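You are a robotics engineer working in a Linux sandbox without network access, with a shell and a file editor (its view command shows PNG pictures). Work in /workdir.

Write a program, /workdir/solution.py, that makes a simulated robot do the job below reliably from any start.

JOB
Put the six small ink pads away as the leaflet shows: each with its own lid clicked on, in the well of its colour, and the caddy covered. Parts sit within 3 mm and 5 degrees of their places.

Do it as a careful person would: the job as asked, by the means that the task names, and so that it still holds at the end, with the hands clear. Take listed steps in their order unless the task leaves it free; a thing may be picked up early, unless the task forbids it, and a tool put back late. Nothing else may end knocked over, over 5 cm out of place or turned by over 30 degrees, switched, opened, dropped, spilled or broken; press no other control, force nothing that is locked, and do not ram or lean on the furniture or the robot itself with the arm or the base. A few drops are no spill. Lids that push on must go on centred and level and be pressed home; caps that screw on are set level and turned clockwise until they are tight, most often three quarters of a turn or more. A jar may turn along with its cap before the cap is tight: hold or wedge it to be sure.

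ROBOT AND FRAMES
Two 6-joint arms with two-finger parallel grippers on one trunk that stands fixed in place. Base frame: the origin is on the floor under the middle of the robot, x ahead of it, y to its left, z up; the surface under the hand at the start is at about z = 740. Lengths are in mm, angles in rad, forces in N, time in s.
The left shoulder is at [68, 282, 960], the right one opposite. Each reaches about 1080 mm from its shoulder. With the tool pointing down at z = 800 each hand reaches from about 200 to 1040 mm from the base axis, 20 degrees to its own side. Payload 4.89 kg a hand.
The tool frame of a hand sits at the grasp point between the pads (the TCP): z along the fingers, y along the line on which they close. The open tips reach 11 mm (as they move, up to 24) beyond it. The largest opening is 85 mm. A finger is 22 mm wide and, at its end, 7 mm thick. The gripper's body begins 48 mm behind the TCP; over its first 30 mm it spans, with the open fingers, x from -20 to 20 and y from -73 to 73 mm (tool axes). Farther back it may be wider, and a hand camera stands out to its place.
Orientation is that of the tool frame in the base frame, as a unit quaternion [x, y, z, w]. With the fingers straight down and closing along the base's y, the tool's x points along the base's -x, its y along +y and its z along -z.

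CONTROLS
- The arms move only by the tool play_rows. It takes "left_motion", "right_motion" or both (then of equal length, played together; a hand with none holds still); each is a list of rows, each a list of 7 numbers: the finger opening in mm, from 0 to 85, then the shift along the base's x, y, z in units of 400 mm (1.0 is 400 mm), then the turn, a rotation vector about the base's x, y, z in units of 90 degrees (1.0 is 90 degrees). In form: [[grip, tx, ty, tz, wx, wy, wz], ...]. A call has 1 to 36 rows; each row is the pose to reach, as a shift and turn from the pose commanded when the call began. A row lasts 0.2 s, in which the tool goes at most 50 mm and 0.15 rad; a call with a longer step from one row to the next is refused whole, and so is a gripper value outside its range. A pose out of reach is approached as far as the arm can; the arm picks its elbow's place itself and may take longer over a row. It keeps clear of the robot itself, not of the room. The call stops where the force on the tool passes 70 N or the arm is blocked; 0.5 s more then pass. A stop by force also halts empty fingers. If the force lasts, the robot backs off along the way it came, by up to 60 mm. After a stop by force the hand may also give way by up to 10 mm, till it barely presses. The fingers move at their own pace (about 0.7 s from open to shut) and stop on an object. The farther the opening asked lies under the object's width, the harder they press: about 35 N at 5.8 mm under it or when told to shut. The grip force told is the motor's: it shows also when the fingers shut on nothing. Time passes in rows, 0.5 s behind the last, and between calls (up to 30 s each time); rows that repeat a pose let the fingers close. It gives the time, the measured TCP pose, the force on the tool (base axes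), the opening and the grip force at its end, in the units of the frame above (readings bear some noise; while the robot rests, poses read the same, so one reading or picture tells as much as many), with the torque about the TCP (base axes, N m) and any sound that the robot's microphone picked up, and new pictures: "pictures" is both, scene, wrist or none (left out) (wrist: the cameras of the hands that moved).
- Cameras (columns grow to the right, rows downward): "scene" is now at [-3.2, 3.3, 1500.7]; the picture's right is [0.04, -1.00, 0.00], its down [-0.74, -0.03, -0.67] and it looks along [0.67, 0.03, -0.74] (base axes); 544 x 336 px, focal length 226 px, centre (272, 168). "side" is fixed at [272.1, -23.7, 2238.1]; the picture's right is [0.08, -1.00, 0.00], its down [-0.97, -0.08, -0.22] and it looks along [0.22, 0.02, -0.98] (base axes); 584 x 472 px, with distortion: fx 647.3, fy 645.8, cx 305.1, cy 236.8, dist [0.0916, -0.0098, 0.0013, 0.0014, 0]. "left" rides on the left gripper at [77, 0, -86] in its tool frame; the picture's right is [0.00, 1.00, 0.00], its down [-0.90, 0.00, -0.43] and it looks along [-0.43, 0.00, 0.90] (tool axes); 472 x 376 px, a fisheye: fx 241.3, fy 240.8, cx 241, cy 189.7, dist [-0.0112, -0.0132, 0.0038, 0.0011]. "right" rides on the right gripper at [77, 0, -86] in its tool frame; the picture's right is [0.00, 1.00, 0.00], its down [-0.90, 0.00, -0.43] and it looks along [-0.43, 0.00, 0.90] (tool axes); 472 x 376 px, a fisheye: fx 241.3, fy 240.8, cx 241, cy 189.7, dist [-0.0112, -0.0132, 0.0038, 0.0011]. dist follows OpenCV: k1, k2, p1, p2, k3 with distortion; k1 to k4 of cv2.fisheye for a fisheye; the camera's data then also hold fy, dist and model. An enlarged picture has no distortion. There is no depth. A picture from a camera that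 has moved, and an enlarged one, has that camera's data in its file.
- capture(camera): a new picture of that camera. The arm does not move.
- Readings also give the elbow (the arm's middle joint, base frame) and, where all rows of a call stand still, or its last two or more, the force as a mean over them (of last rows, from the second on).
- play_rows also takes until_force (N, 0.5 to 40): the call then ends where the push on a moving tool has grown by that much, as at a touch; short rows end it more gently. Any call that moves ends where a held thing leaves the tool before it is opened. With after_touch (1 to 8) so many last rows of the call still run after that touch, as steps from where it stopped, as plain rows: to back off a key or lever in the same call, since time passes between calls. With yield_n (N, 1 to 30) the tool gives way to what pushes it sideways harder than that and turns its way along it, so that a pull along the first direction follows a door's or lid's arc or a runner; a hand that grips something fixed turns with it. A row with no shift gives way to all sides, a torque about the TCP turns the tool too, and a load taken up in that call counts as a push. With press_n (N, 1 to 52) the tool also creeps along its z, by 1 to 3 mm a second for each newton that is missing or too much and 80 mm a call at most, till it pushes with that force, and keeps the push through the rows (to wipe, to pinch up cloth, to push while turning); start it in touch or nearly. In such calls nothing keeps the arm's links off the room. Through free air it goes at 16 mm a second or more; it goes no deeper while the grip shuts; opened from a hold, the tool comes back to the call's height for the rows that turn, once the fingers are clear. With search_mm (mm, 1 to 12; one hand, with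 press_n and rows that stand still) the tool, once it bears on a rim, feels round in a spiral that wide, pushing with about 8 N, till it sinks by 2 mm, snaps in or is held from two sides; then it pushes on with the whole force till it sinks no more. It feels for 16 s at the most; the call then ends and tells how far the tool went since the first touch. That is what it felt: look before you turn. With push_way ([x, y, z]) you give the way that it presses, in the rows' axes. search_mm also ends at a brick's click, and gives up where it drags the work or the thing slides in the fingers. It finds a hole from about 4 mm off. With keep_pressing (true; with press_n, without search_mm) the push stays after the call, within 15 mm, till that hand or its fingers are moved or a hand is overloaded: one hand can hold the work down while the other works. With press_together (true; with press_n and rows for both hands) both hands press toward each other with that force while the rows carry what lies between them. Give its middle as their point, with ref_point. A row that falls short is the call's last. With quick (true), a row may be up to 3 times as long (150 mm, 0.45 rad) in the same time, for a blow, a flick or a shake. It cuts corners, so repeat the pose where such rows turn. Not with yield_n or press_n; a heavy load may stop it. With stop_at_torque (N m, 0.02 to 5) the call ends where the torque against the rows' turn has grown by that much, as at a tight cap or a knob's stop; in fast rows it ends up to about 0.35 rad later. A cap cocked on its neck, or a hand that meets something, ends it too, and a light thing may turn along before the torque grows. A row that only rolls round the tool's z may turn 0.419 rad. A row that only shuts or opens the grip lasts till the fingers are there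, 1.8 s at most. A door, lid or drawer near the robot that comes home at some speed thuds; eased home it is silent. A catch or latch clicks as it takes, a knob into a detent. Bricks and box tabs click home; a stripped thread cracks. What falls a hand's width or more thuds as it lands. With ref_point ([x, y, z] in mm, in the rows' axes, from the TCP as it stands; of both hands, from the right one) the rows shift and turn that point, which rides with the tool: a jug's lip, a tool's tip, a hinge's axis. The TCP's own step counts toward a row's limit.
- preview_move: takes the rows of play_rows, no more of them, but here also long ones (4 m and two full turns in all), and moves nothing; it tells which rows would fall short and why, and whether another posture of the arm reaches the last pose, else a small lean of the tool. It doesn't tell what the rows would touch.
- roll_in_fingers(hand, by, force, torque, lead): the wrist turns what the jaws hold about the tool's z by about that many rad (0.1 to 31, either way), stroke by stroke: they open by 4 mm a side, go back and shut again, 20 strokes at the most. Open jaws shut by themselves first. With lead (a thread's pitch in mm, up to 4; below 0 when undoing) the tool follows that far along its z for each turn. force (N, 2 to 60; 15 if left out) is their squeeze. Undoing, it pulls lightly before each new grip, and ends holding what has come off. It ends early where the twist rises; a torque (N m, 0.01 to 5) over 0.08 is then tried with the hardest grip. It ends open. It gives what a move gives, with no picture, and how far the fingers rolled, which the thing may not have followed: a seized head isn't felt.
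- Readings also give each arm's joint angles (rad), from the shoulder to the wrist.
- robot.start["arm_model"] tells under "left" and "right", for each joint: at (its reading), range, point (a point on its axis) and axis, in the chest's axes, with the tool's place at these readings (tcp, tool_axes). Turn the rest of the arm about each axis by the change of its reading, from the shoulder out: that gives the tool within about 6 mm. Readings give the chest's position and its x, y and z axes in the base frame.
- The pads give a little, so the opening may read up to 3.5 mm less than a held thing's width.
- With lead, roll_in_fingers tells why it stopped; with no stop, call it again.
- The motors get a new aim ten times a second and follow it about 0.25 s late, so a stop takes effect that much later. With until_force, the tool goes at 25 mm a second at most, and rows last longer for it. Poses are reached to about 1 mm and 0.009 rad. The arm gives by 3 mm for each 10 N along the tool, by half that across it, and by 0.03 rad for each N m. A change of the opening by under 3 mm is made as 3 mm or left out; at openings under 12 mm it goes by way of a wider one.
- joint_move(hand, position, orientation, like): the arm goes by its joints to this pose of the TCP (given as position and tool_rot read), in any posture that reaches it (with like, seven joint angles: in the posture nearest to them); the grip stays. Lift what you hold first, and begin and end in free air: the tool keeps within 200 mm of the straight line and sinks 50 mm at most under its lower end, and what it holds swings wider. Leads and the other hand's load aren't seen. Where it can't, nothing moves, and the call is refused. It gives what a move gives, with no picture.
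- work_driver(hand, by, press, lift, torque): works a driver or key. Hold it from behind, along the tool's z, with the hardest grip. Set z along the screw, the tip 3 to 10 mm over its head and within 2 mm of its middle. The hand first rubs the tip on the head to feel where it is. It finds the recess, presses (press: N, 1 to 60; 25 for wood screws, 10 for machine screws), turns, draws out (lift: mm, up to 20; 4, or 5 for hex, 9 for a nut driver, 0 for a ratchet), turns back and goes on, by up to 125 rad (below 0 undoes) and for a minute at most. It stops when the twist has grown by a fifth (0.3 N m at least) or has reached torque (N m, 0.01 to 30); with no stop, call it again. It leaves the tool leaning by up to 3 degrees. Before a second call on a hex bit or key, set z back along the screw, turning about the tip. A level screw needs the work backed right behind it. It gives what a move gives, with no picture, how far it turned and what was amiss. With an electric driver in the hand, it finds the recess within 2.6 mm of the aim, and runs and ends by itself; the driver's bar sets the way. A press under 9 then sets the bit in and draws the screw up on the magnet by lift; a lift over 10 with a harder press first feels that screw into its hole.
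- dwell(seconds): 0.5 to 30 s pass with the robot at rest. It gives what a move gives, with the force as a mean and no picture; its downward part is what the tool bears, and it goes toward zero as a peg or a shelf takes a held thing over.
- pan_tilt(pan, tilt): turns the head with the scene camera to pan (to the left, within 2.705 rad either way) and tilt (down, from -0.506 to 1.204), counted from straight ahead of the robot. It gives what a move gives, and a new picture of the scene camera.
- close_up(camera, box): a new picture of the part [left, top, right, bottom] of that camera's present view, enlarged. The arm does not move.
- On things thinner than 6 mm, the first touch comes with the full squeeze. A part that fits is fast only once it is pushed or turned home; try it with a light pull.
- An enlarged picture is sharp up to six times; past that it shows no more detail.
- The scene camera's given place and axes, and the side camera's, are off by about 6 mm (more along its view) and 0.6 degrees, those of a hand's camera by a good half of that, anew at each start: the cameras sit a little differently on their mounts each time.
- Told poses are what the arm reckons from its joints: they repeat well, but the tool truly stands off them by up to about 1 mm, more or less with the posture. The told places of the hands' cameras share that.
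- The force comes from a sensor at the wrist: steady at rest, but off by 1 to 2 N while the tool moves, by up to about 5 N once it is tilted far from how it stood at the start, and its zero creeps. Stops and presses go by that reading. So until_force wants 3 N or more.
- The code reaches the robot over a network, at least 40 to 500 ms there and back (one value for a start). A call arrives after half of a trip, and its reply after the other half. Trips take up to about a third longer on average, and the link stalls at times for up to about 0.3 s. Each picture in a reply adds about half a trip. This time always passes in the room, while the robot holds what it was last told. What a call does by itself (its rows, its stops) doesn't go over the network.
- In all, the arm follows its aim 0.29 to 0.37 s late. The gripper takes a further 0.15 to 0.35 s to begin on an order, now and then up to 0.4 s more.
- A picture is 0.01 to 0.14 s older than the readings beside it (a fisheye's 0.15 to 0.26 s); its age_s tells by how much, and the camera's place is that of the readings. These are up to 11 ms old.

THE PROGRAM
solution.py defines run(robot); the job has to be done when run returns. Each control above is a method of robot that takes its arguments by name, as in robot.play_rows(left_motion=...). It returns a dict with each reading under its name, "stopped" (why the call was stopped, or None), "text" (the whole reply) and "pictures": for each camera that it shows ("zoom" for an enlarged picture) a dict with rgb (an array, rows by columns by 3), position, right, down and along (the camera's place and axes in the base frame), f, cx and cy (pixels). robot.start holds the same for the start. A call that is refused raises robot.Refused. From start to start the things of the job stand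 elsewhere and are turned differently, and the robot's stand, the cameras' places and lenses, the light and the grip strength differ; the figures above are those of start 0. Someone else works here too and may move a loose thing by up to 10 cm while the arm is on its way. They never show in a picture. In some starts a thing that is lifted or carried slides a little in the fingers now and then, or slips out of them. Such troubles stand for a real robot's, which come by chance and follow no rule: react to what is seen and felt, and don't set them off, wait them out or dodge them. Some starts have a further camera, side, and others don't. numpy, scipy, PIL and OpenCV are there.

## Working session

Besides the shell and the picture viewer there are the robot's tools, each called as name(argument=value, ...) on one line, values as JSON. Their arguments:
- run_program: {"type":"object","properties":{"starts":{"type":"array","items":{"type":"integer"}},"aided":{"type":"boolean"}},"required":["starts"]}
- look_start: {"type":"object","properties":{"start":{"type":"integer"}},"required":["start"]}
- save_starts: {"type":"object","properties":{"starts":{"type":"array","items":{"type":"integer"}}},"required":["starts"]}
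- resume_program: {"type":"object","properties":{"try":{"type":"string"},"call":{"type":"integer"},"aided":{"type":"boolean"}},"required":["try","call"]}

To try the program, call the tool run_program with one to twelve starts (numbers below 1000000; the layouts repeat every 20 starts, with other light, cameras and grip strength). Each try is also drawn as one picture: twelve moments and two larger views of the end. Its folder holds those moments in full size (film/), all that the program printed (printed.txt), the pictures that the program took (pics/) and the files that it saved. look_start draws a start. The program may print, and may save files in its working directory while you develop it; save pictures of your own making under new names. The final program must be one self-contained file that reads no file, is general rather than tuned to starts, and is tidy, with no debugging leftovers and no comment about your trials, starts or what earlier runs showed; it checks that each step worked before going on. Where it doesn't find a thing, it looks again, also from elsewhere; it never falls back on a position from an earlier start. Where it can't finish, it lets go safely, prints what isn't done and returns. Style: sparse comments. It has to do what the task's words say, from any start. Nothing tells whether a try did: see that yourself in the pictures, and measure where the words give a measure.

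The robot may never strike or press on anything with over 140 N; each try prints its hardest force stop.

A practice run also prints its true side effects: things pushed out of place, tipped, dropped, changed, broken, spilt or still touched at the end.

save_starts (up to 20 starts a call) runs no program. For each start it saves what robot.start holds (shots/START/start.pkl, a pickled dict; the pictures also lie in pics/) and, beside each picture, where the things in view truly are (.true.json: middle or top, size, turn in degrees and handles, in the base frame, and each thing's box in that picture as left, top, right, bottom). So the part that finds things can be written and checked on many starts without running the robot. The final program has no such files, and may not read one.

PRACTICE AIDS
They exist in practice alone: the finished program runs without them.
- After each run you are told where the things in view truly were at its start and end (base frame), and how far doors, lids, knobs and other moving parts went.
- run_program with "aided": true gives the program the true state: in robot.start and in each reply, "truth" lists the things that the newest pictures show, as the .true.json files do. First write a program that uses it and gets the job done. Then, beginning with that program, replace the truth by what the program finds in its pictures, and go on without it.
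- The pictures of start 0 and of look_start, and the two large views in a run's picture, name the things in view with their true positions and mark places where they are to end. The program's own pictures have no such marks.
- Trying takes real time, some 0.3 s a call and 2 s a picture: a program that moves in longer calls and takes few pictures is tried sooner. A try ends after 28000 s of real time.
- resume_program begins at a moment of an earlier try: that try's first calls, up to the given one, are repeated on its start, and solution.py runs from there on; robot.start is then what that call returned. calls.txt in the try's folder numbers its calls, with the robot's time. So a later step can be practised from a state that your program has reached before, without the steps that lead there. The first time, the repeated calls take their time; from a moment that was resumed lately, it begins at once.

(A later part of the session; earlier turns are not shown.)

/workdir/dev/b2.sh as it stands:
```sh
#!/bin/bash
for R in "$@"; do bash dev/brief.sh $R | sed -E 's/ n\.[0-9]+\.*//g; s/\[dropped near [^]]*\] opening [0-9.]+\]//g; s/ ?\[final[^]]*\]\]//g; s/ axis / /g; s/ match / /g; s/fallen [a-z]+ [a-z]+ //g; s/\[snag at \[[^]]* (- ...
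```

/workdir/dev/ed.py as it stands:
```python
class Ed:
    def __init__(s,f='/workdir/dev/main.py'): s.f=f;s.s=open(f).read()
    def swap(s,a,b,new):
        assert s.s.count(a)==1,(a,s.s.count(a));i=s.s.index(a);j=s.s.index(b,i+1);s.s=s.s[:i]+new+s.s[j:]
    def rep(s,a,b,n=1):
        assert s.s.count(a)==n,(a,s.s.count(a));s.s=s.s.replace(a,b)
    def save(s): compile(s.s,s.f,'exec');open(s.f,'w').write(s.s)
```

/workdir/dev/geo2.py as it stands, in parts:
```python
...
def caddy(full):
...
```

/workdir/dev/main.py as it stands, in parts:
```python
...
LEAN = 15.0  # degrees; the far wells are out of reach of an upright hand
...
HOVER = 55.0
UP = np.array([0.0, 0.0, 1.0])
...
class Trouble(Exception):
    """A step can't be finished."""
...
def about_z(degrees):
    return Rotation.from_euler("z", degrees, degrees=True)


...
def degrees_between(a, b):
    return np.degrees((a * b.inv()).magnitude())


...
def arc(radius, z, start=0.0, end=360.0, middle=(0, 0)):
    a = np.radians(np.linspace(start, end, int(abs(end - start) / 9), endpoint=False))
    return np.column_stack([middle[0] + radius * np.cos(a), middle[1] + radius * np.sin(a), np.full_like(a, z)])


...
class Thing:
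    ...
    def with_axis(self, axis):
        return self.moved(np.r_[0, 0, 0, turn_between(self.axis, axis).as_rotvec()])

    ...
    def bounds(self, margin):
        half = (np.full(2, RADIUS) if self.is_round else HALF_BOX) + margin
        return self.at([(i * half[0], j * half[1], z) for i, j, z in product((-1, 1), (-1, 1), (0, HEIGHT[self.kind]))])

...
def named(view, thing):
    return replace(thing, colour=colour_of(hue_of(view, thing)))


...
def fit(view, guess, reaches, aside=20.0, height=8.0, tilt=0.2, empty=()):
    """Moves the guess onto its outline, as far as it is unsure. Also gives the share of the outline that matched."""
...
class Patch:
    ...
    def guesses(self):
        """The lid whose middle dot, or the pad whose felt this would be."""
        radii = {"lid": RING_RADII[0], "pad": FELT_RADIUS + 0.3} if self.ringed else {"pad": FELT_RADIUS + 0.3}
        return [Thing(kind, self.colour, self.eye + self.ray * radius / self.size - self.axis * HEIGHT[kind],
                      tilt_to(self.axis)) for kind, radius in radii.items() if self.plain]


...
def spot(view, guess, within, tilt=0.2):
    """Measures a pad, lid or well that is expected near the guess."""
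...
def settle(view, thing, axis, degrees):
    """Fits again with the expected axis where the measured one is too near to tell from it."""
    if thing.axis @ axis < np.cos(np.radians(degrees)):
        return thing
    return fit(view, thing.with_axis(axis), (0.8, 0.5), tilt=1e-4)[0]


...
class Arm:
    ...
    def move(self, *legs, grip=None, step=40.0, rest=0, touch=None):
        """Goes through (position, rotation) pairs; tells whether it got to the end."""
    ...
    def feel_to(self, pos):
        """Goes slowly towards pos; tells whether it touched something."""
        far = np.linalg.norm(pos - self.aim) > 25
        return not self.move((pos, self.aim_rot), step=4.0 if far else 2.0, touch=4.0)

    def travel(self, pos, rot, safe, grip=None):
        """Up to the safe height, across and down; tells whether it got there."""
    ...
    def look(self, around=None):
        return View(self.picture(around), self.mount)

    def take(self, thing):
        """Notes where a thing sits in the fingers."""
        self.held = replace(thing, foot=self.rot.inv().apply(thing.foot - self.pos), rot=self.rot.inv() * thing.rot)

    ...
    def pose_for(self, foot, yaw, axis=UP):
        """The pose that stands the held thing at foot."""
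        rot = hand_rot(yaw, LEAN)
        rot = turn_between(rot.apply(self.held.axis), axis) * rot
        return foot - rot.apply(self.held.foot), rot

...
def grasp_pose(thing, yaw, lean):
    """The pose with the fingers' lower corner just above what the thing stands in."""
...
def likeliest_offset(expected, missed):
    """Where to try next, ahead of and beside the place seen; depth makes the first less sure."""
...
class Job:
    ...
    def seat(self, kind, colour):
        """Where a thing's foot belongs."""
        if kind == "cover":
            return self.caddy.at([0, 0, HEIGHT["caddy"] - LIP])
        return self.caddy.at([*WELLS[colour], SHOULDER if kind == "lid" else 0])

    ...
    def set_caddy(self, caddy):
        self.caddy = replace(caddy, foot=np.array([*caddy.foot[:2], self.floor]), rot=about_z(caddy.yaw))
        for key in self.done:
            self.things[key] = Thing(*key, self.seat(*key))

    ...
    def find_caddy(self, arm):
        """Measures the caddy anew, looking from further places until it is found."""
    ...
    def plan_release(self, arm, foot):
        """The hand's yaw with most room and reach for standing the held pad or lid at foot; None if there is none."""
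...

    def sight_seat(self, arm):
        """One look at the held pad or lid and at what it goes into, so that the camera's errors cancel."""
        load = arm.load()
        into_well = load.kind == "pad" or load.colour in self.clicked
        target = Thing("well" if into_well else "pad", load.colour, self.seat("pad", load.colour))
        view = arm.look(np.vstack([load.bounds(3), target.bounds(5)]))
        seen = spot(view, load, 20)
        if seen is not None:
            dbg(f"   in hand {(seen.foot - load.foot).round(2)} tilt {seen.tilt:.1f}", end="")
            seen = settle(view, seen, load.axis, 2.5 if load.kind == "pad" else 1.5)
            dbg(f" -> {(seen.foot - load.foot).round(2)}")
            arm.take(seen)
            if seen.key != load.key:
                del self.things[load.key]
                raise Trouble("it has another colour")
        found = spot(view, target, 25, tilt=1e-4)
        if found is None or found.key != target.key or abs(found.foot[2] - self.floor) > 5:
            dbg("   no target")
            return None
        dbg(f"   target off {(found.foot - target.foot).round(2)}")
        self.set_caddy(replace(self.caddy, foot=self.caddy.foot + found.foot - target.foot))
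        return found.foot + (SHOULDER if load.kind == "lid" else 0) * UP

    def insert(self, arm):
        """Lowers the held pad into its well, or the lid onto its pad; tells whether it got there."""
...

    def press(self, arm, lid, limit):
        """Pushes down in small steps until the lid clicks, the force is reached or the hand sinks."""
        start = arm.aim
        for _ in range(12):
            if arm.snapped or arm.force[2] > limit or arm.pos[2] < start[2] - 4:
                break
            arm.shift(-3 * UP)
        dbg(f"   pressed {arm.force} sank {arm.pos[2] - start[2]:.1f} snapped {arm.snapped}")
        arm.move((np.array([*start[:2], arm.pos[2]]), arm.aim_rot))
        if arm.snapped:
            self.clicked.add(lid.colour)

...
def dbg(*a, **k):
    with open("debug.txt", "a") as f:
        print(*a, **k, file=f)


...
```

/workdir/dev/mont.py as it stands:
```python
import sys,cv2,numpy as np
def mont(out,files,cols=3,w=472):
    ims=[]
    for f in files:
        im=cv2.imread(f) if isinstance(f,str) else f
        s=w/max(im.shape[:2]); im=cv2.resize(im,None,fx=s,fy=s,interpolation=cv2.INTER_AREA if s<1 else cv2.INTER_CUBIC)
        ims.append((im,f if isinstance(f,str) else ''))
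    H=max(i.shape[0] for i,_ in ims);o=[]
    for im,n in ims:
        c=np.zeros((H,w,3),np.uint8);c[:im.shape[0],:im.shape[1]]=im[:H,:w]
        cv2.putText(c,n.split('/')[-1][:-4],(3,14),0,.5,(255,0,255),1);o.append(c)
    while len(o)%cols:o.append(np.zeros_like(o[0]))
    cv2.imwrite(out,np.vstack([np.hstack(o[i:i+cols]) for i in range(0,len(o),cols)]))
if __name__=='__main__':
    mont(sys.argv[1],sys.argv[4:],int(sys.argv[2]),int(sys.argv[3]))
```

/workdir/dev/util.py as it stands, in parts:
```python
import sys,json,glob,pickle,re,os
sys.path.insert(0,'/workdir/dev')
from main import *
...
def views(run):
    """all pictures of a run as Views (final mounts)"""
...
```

View /tmp/a.png

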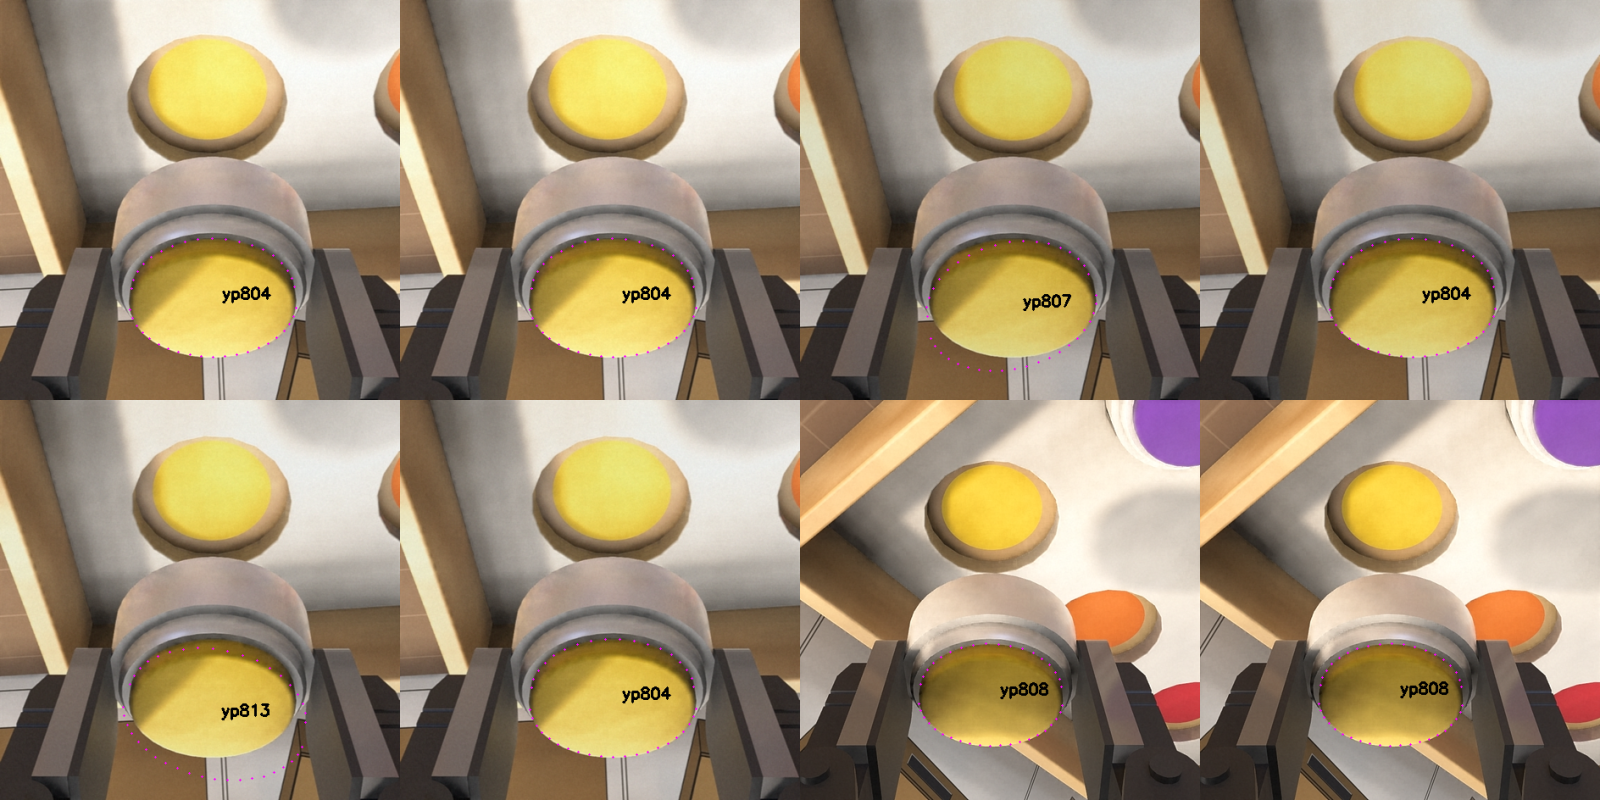

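```bash
cd /workdir && cp dev/main.py dev/main_v6.py && python3 - <<'E'
import sys; sys.path.insert(0,'dev')
from ed import Ed
e=Ed()
e.swap("def spot(view, guess, within, tilt=0.2):","def settle(",'''def spot(view, guess, within, tilt=0.2):
    """Measures a pad, lid or well that is expected near the guess."""
    starts = [guess]
    for other in (other for patch in find_patches(view) for other in patch.guesses()):
        if (other.kind == "lid") == (guess.kind == "lid") and np.linalg.norm(other.top - guess.top) < within + 12:
            start = replace(guess, foot=guess.foot + other.top - guess.top)
            starts.append(start.with_axis(other.axis) if tilt > 0.1 else start)
    shifts = [size * np.array(way) for size in (4, 8) for way in (-UP, *arc(1, 0)[::5], UP)]
    best, share = None, 0.6
    for count, start in enumerate(starts + [replace(guess, foot=guess.foot + shift) for shift in shifts]):
        if count >= len(starts) and share > 0.8:
            break
        thing, matched = fit(view, start, (3.0, 1.5, 0.8, 0.5), tilt=tilt)
        if matched > share and np.linalg.norm(thing.top - guess.top) < within:
            best, share = thing, matched
    return best and named(view, best)


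''')
e.save()
E
cat > /tmp/v3.py <<'E'
import sys,time; sys.path.insert(0,'/workdir/dev')
from util import *
V=views('runs/025_start52')
for n in (70,71,72,73,74,81,84,38):
    v=V[n]; pos,rot,op=v.hand
    t=Thing('pad','yellow' if n in (70,71,72,73,74,81) else 'orange' if n==84 else 'purple',np.zeros(3))
    gp,gr=grasp_pose(t,0,LEAN)
    held=replace(t,foot=gr.inv().apply(t.foot-gp),rot=gr.inv())
    load=replace(held,foot=pos+rot.apply(held.foot),rot=rot*held.rot)
    for dz in (0,4):
        t0=time.time();s=spot(v,replace(load,foot=load.foot+[0,0,dz]),20)
        print(n,dz,s and (s.key,(s.foot-load.foot).round(2),round(s.tilt,1)),round(time.time()-t0,2))
    t0=time.time();s=spot(v,replace(load,kind='lid'),20);print('  as lid',s,round(time.time()-t0,2))
E
python3 /tmp/v3.py; bash dev/b2.sh runs/025_start4[134] runs/025_start48 runs/025_start50 | cut -c1-2600
```

```text
70 0 (('pad', 'yellow'), array([-0.07,  0.02, -4.64]), np.float64(0.6)) 0.07
70 4 (('pad', 'yellow'), array([-0.07,  0.02, -4.64]), np.float64(0.6)) 0.09
  as lid None 0.61
71 0 (('pad', 'yellow'), array([-0.04, -0.05, -4.99]), np.float64(0.5)) 0.09
71 4 (('pad', 'yellow'), array([-0.04, -0.05, -4.99]), np.float64(0.5)) 0.29
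  as lid None 0.62
72 0 (('pad', 'yellow'), array([-0.04,  0.21, -4.78]), np.float64(0.5)) 0.1
72 4 (('pad', 'yellow'), array([-0.04,  0.21, -4.78]), np.float64(0.5)) 0.29
  as lid None 0.6
73 0 (('pad', 'yellow'), array([ 0.2 ,  0.3 , -4.83]), np.float64(0.7)) 0.1
73 4 (('pad', 'yellow'), array([ 0.2 ,  0.3 , -4.83]), np.float64(0.7)) 0.31
  as lid None 0.6
74 0 (('pad', 'yellow'), array([ 0.18, -0.24, -4.98]), np.float64(0.5)) 0.1
74 4 (('pad', 'yellow'), array([ 0.18, -0.24, -4.98]), np.float64(0.5)) 0.3
  as lid None 0.6
81 0 (('pad', 'yellow'), array([-0.06,  0.45, -1.11]), np.float64(0.8)) 0.09
81 4 (('pad', 'yellow'), array([ 0.01,  0.48, -1.15]), np.float64(0.8)) 0.09
  as lid None 0.56
84 0 (('pad', 'orange'), array([ 0.9 , -0.06, -0.27]), np.float64(0.2)) 0.1
84 4 (('pad', 'orange'), array([ 0.9 , -0.06, -0.27]), np.float64(0.2)) 0.1
  as lid None 0.62
38 0 (('pad', 'purple'), array([0.63, 0.06, 0.14]), np.float64(0.7)) 0.1
38 4 (('pad', 'purple'), array([0.61, 0.08, 0.15]), np.float64(0.6)) 0.1
  as lid None 0.67
== runs/025_start41
ready: K lz753.8/0.90 rz754.9/0.88.c.2c.2c.2c1.0. | pP: s [DROP at [-66. -12.]]  | pP:. [#44 [908.7 -4.5 775.4] [ 0.77 -0.54 -0.34] 0.69] D-1 D0(3.1) ok | bP: s T1.0l s | gP: s [DROP at [-54. -75.]]  | gP:. [#64 no green pad]. s39 s46 X21.6 | gP:. [#85 [989.3 -57.4 769. ] [ 0.17 -0.98 -0.12] 0.36]. [#89 no green pad]. s39 s40 X19.3 | gP:. [#111 [1010.4 -59. 772.3] [-0.05 0.94 0.33] 0.38]. [#115 no green pad]. s39 s10 s37 s29 [#132 no green pad]. [#144 [991.6 12.7 764.1] [-0.77 0.02 -0.64] 0.47]. s39 s45 X20. | gP:. [#162 no green pad]. [#172 [990.8 -2.1 765.3] [-0.76 0.22 -0.61] 0.52]. s39 s47 X16.9 | gP:. [#188 [1012.4 -60.2 771.9] [-0.46 -0.88 -0.08] 0.37]. [#191 no green pad]. s39 s47 X10.1 | gP:. s52 shut46.5 | gP:. s52 shut46.9
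Not done: green pad, yellow pad, orange pad, red pad, purple lid, blue lid, green lid, yellow lid, orange lid, red lid, cover
== runs/025_start43
ready: K lz753.6/0.91 rz754.3/0.88.c1.0. ok | bP: s shut30.4 | bP:. s T0.3l s ok | yP: s T-0.2l-40 s ok | rP: s T0.4l40 s | pL: s [DROP at [-52. 86.]]  | pL:. [#67 [766.9 87.3 781.1] [-0.62 0.76 -0.17] 0.54] X13.3 | pL: [#74 [767.4 86.9 780.7] [-0.63 0.75 -0.18] 0.54] X25.8 | pL:. [#80 [767. 86.8 781. ] [-0.6 0.78 -0.19] 0.54] X24.3 | pL:. [#85 [766.2 86.9 781.2] [-0.63 0.77 -0.14] 0.52] X13.6 | pL:. [#93 [767.5 87. 782.4] [ 0.59 -0.77 0.25] 0.54] X22.3 | pL:. [#98 [767.9 86.6 781.3] [-0.52 0.83 -0.19] 0.54] X9.5 | pL:. [#106 [767.9 88.5 781.9] [-0.48 0.84 -0.26] 0.53] X8.
Not done: purple lid, blue lid, green lid, yellow lid, orange lid, red lid, cover
== runs/025_start44
ready: K lz754.9/0.89 rz754.4/0.91.c1.0. | pP: s [DROP at [ -16. -111.]]  | pP:. [#43 [ 802.2 -186. 769.1] [ 0.06 -0.88 -0.46] 0.62] D-2 D1 D0 ok | bP: s23 T-0.0l s ok | yP: s22 T-0.4l-35 s ok | rP:. s T0.5l40 s | pL: s [DROP at [38. 29.]]  | pL: [#72 [873.9 -19.5 778.6] [ 0.6 -0.22 -0.77] 0.77] shut1.5 | pL: [#79 [878.7 -19.8 776.6] [ 0.51 0.05 -0.86] 0.78] shut2.4 D2 | pL: D2 D1(2.5) D0 | pL: s target6 T2.5r P21F s P29T s | bL: s [DROP at [-19. 82.]]  | bL:. s29 T1.4l P18T s | gL: s target3 T1.7l P18T s | yL: s [DROP at [-13. -24.]]  | yL:. s35 target5 T1.6r P18T s ok | rL: s target3 T1.8r P17T s | C: K s T0.1 s [cover off [ 0.9 -1.4 -0.6] tilt 0.0]
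All pads are put away and the caddy is covered.
== runs/025_start48
ready: K lz753.8/0.88 rz754./0.89.c1.0. ok | bP: s T-0.4l s | gP: s [DROP at [38. 87.]]  | gP:. s T0.5l40 s ok | oP: s T-0.1l s | rP: s19 D0 | rP: s [DROP at [-15. 44.]]  | rP:. [#67 [819.1 -26.1 782.1] [ 0.57 -0.41 -0.71] 0.62] D-2 D1 D0 ok | pL: s T1.7l P13T s | bL: s [DROP at [ 13. -105.]]  | bL:. s T1.5r P15T s | gL: s [DROP at [ 8. -4.]]  | gL:. [#86 [817.3 -67.6 766.6] [-0. 0.02 -1. ] 0.73] D-2 D1 D0 ok | yL: s T1.4r P21T s ok | rL: s T1.7r P20T s | C: K s T0.4 s [cover off [ 0.5 -1.7 -0.5] tilt 0.0]
All pads are put away and the caddy is covered.
== runs/025_start50
ready: K lz753.5/0.87 rz754.3/0.87.c.2.c.3c.3c.8. ok | bP: s s slid4/0.2 T-0.1l s ok | yP: s [DROP at [ 8. -110.]]  | yP:. [#52 [ 879.9 -164.5 762.9] [ 0.03 0.06 -1. ] 0.83]  | yP:. s T0.8r50 s | oP:. [#66 [989.9 -47.7 760.7] [ 0.78 -0.02 0.62] 0.45]. [#73 [986.3 -34.4 761.1] [-0.82 0.05 -0.57] 0.45]. s T0.1l s ok | pL: s T1.7l P22T s | bL: s [DROP at [ 28. -65.]]  | bL: [#94 [909.3 -48.8 774.6] [0.03 0.03 1. ] 0.53] s T1.7r P13T s ok | yL: s [DROP at [-14. 42.]]  | yL:. [#108 [878.8 43.9 767.8] [ 0. 0.04 -1. ] 0.74] X13.1 | yL:. [#115 [878.5 44.2 768.4] [-0.04 0.01 -1. ] 0.75] D2(3.3) shut38.7 D1 D0 ok | oL: s T1.2r10 P17T s ok | C: K s fixed3/0.92 T2.3 s(0.4,1.00,0.75) [cover off [ 0.5 0.9 -0.7] tilt 0.0]
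All pads are put away and the caddy is covered.
```

```bash
cd /workdir && tail -30 runs/025_start52/debug.txt | cut -c1-150; cat > /tmp/v4.py <<'E'
import sys,time; sys.path.insert(0,'/workdir/dev')
from util import *
ims=[]
for run,ns in (('runs/025_start41',(-1,-2,-3,-4)),('runs/025_start43',(-1,-2,-3,-4)),('runs/025_start52',(-1,-2,-3,-4))):
    V=views(run)
    ims+= [V[len(V)+n].rgb[:,:,::-1].copy() for n in ns]
mont('/tmp/a.png',ims,4,400)
E
python3 /tmp/v4.py
```

```text
   DROP at [27. 83.]
   dropped near [898. 133. 841.] opening 60.5
red pad
   [87]   [88]   sighted red pad [920.1 124.2 761. ] tilt 1 from 232
   [89]   [90]   [91]   saw red pad at [920.6 124.1 760.4] tilt 0.5 hue 358
   snag at [ 0.1  0.4 15.8]
red pad
   [92]   [93]   sighted red pad [920.4 124.1 761.3] tilt 1 from 233
   [94]   [95]   [96]   [97]   saw red pad at [920.5 124.6 760.5] tilt 0.5 hue 358
   snag at [-0.1 -0.3 20.1]
red pad
   [98]   [99]   sighted red pad [920.2 124.4 761. ] tilt 0 from 233
   [100]   [101]   saw red pad at [920.4 124.7 761. ] tilt 0.3 hue 358
   snag at [ 0.2 -0.  16.9]
red pad
   [102]   [103]   sighted red pad [920.  124.6 761.1] tilt 0 from 232
   [104]   [105]   saw red pad at [920.4 124.7 759.9] tilt 0.4 hue 358
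   snag at [ 0.1 -0.2 15.9]
red pad
   [106]   [107]   sighted red pad [920.1 124.7 761.4] tilt 0 from 233
   [108]   [109]   [110]   saw red pad at [920.  124.7 760.6] tilt 0.5 hue 358
   snag at [ 0.1  0.2 20.9]
red pad
   [111]   [112]   sighted red pad [920.  124.6 761.4] tilt 1 from 233
   [113]   [114]   [115]   saw red pad at [920.6 124.4 760.7] tilt 0.4 hue 359
   snag at [ 0.2  0.2 16.9]
red pad
   [116]   [117]   sighted red pad [920.3 124.8 760.9] tilt 0 from 232
   [118]   [119]   [120]   saw red pad at [920.4 124.6 760.8] tilt 0.5 hue 358
   snag at [ 0.1 -0.7 13.8]
```

View /tmp/a.png

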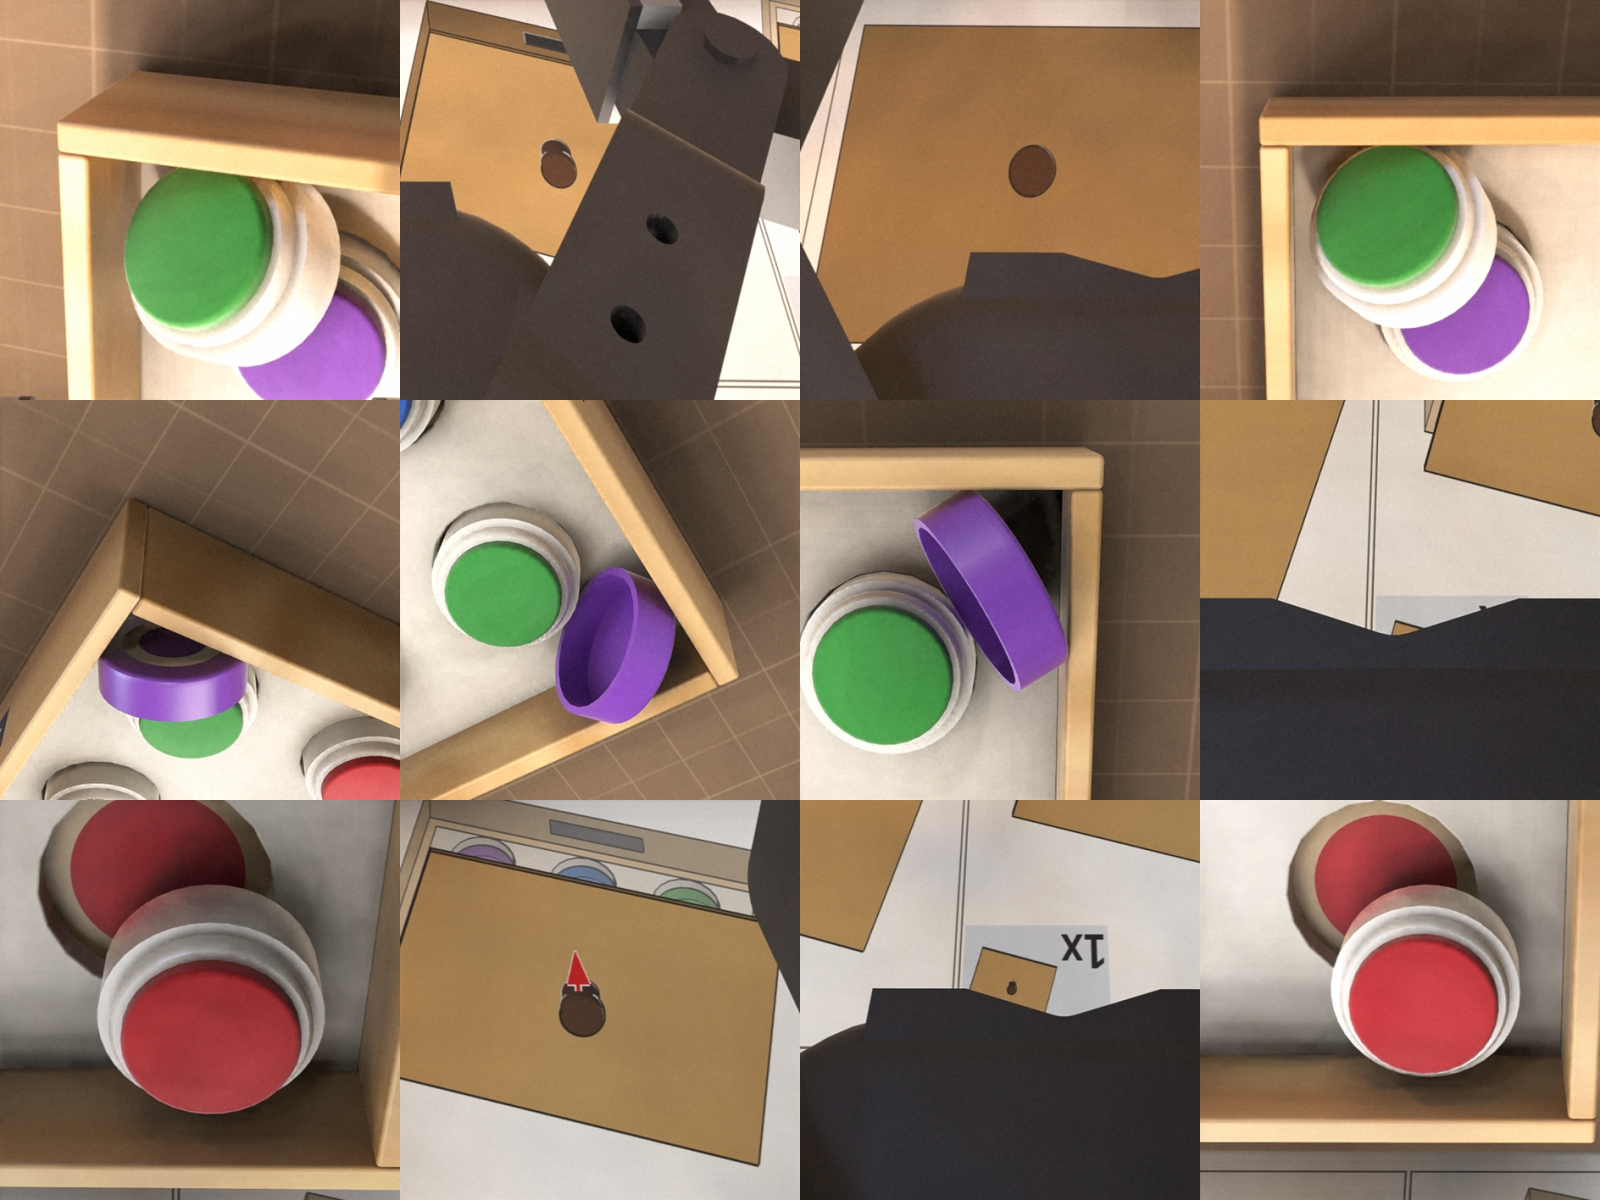

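```bash
cd /workdir && python3 - <<'E'
import sys; sys.path.insert(0,'dev')
from ed import Ed
e=Ed()
e.swap("    def sight_seat(self, arm):","    def press(self, arm, lid, limit):",'''    def sight_load(self, arm, view):
        """Notes how the held pad or lid sits in the fingers; tells whether it was seen."""
        load = arm.load()
        seen = spot(view, load, 20)
        if seen is None:
            dbg("   load unseen")
            return False
        dbg(f"   in hand {(seen.foot - load.foot).round(2)} tilt {seen.tilt:.1f}", end="")
        seen = settle(view, seen, load.axis, 2.5 if load.kind == "pad" else 1.5)
        dbg(f" -> {(seen.foot - load.foot).round(2)}")
        arm.take(seen)
        if seen.key != load.key:
            del self.things[load.key]
            raise Trouble("it has another colour")
        return True

    def sight_target(self, view, target):
        """Notes where the caddy is from a well or a pad in it, and gives how far that is off; None if it isn't seen."""
        found = spot(view, target, 25, tilt=1e-4)
        if found is None or found.key != target.key or abs(found.foot[2] - self.floor) > 5:
            dbg("   no target")
            return None
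        dbg(f"   target off {(found.foot - target.foot).round(2)}")
        self.set_caddy(replace(self.caddy, foot=self.caddy.foot + found.foot - target.foot))
        return found.foot - target.foot

    def insert(self, arm):
        """Lowers the held pad into its well, or the lid onto its pad; tells whether it got there."""
        (kind, colour), missed, unseen = arm.held.key, [], 0
        into_well = kind == "pad" or colour in self.clicked
        for _ in range(6):
            foot, target = self.seat(kind, colour), Thing("well" if into_well else "pad", colour, self.seat("pad", colour))
            yaw = self.plan_release(arm, foot)
            if yaw is None:
                return False
            pos, rot = arm.pose_for(foot, yaw)
            arm.travel(pos + HOVER * UP, rot, self.safe)

            # One picture shows both, so that the camera's errors cancel.
            view = arm.look(np.vstack([arm.load().bounds(3), target.bounds(5)]))
            if not self.sight_load(arm, view) and missed:
                return False
            shift = self.sight_target(view, target)
            if shift is None:
                if (unseen := unseen + 1) > 2:
                    self.done.discard(("pad", colour))
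                    return False
                self.find_caddy(arm)
                continue
            foot = foot + shift
            pos, rot = arm.pose_for(foot, yaw)
            if degrees_between(rot, arm.aim_rot) > 3:
                continue
            arm.move((pos + 30 * UP, rot), (pos + 14 * UP, rot), step=15.0)
            for _ in range(3):
                goal = pos + about_z(yaw).apply([*likeliest_offset(arm.bias[kind], missed), 0])
                arm.move((goal + 11 * UP, rot))
                arm.feel_to(goal - 5 * UP)
                off = about_z(-yaw).apply(arm.load().foot - foot)
                dbg(f"   touch {off.round(2)} for {about_z(-yaw).apply(goal - pos)[:2].round(2)} yaw {yaw} {arm.name} True")
                if off[2] < -3.5:
                    break
                if off[2] < 3.3:
                    arm.bias[kind] = (arm.bias[kind] + off[:2]) / 2 if missed else arm.bias[kind]
                    return True
                missed.append(off[:2])
            arm.shift(HOVER * UP)
        return False

''')
e.save()
E
cp dev/main.py solution.py
```

```text
(no output)
```

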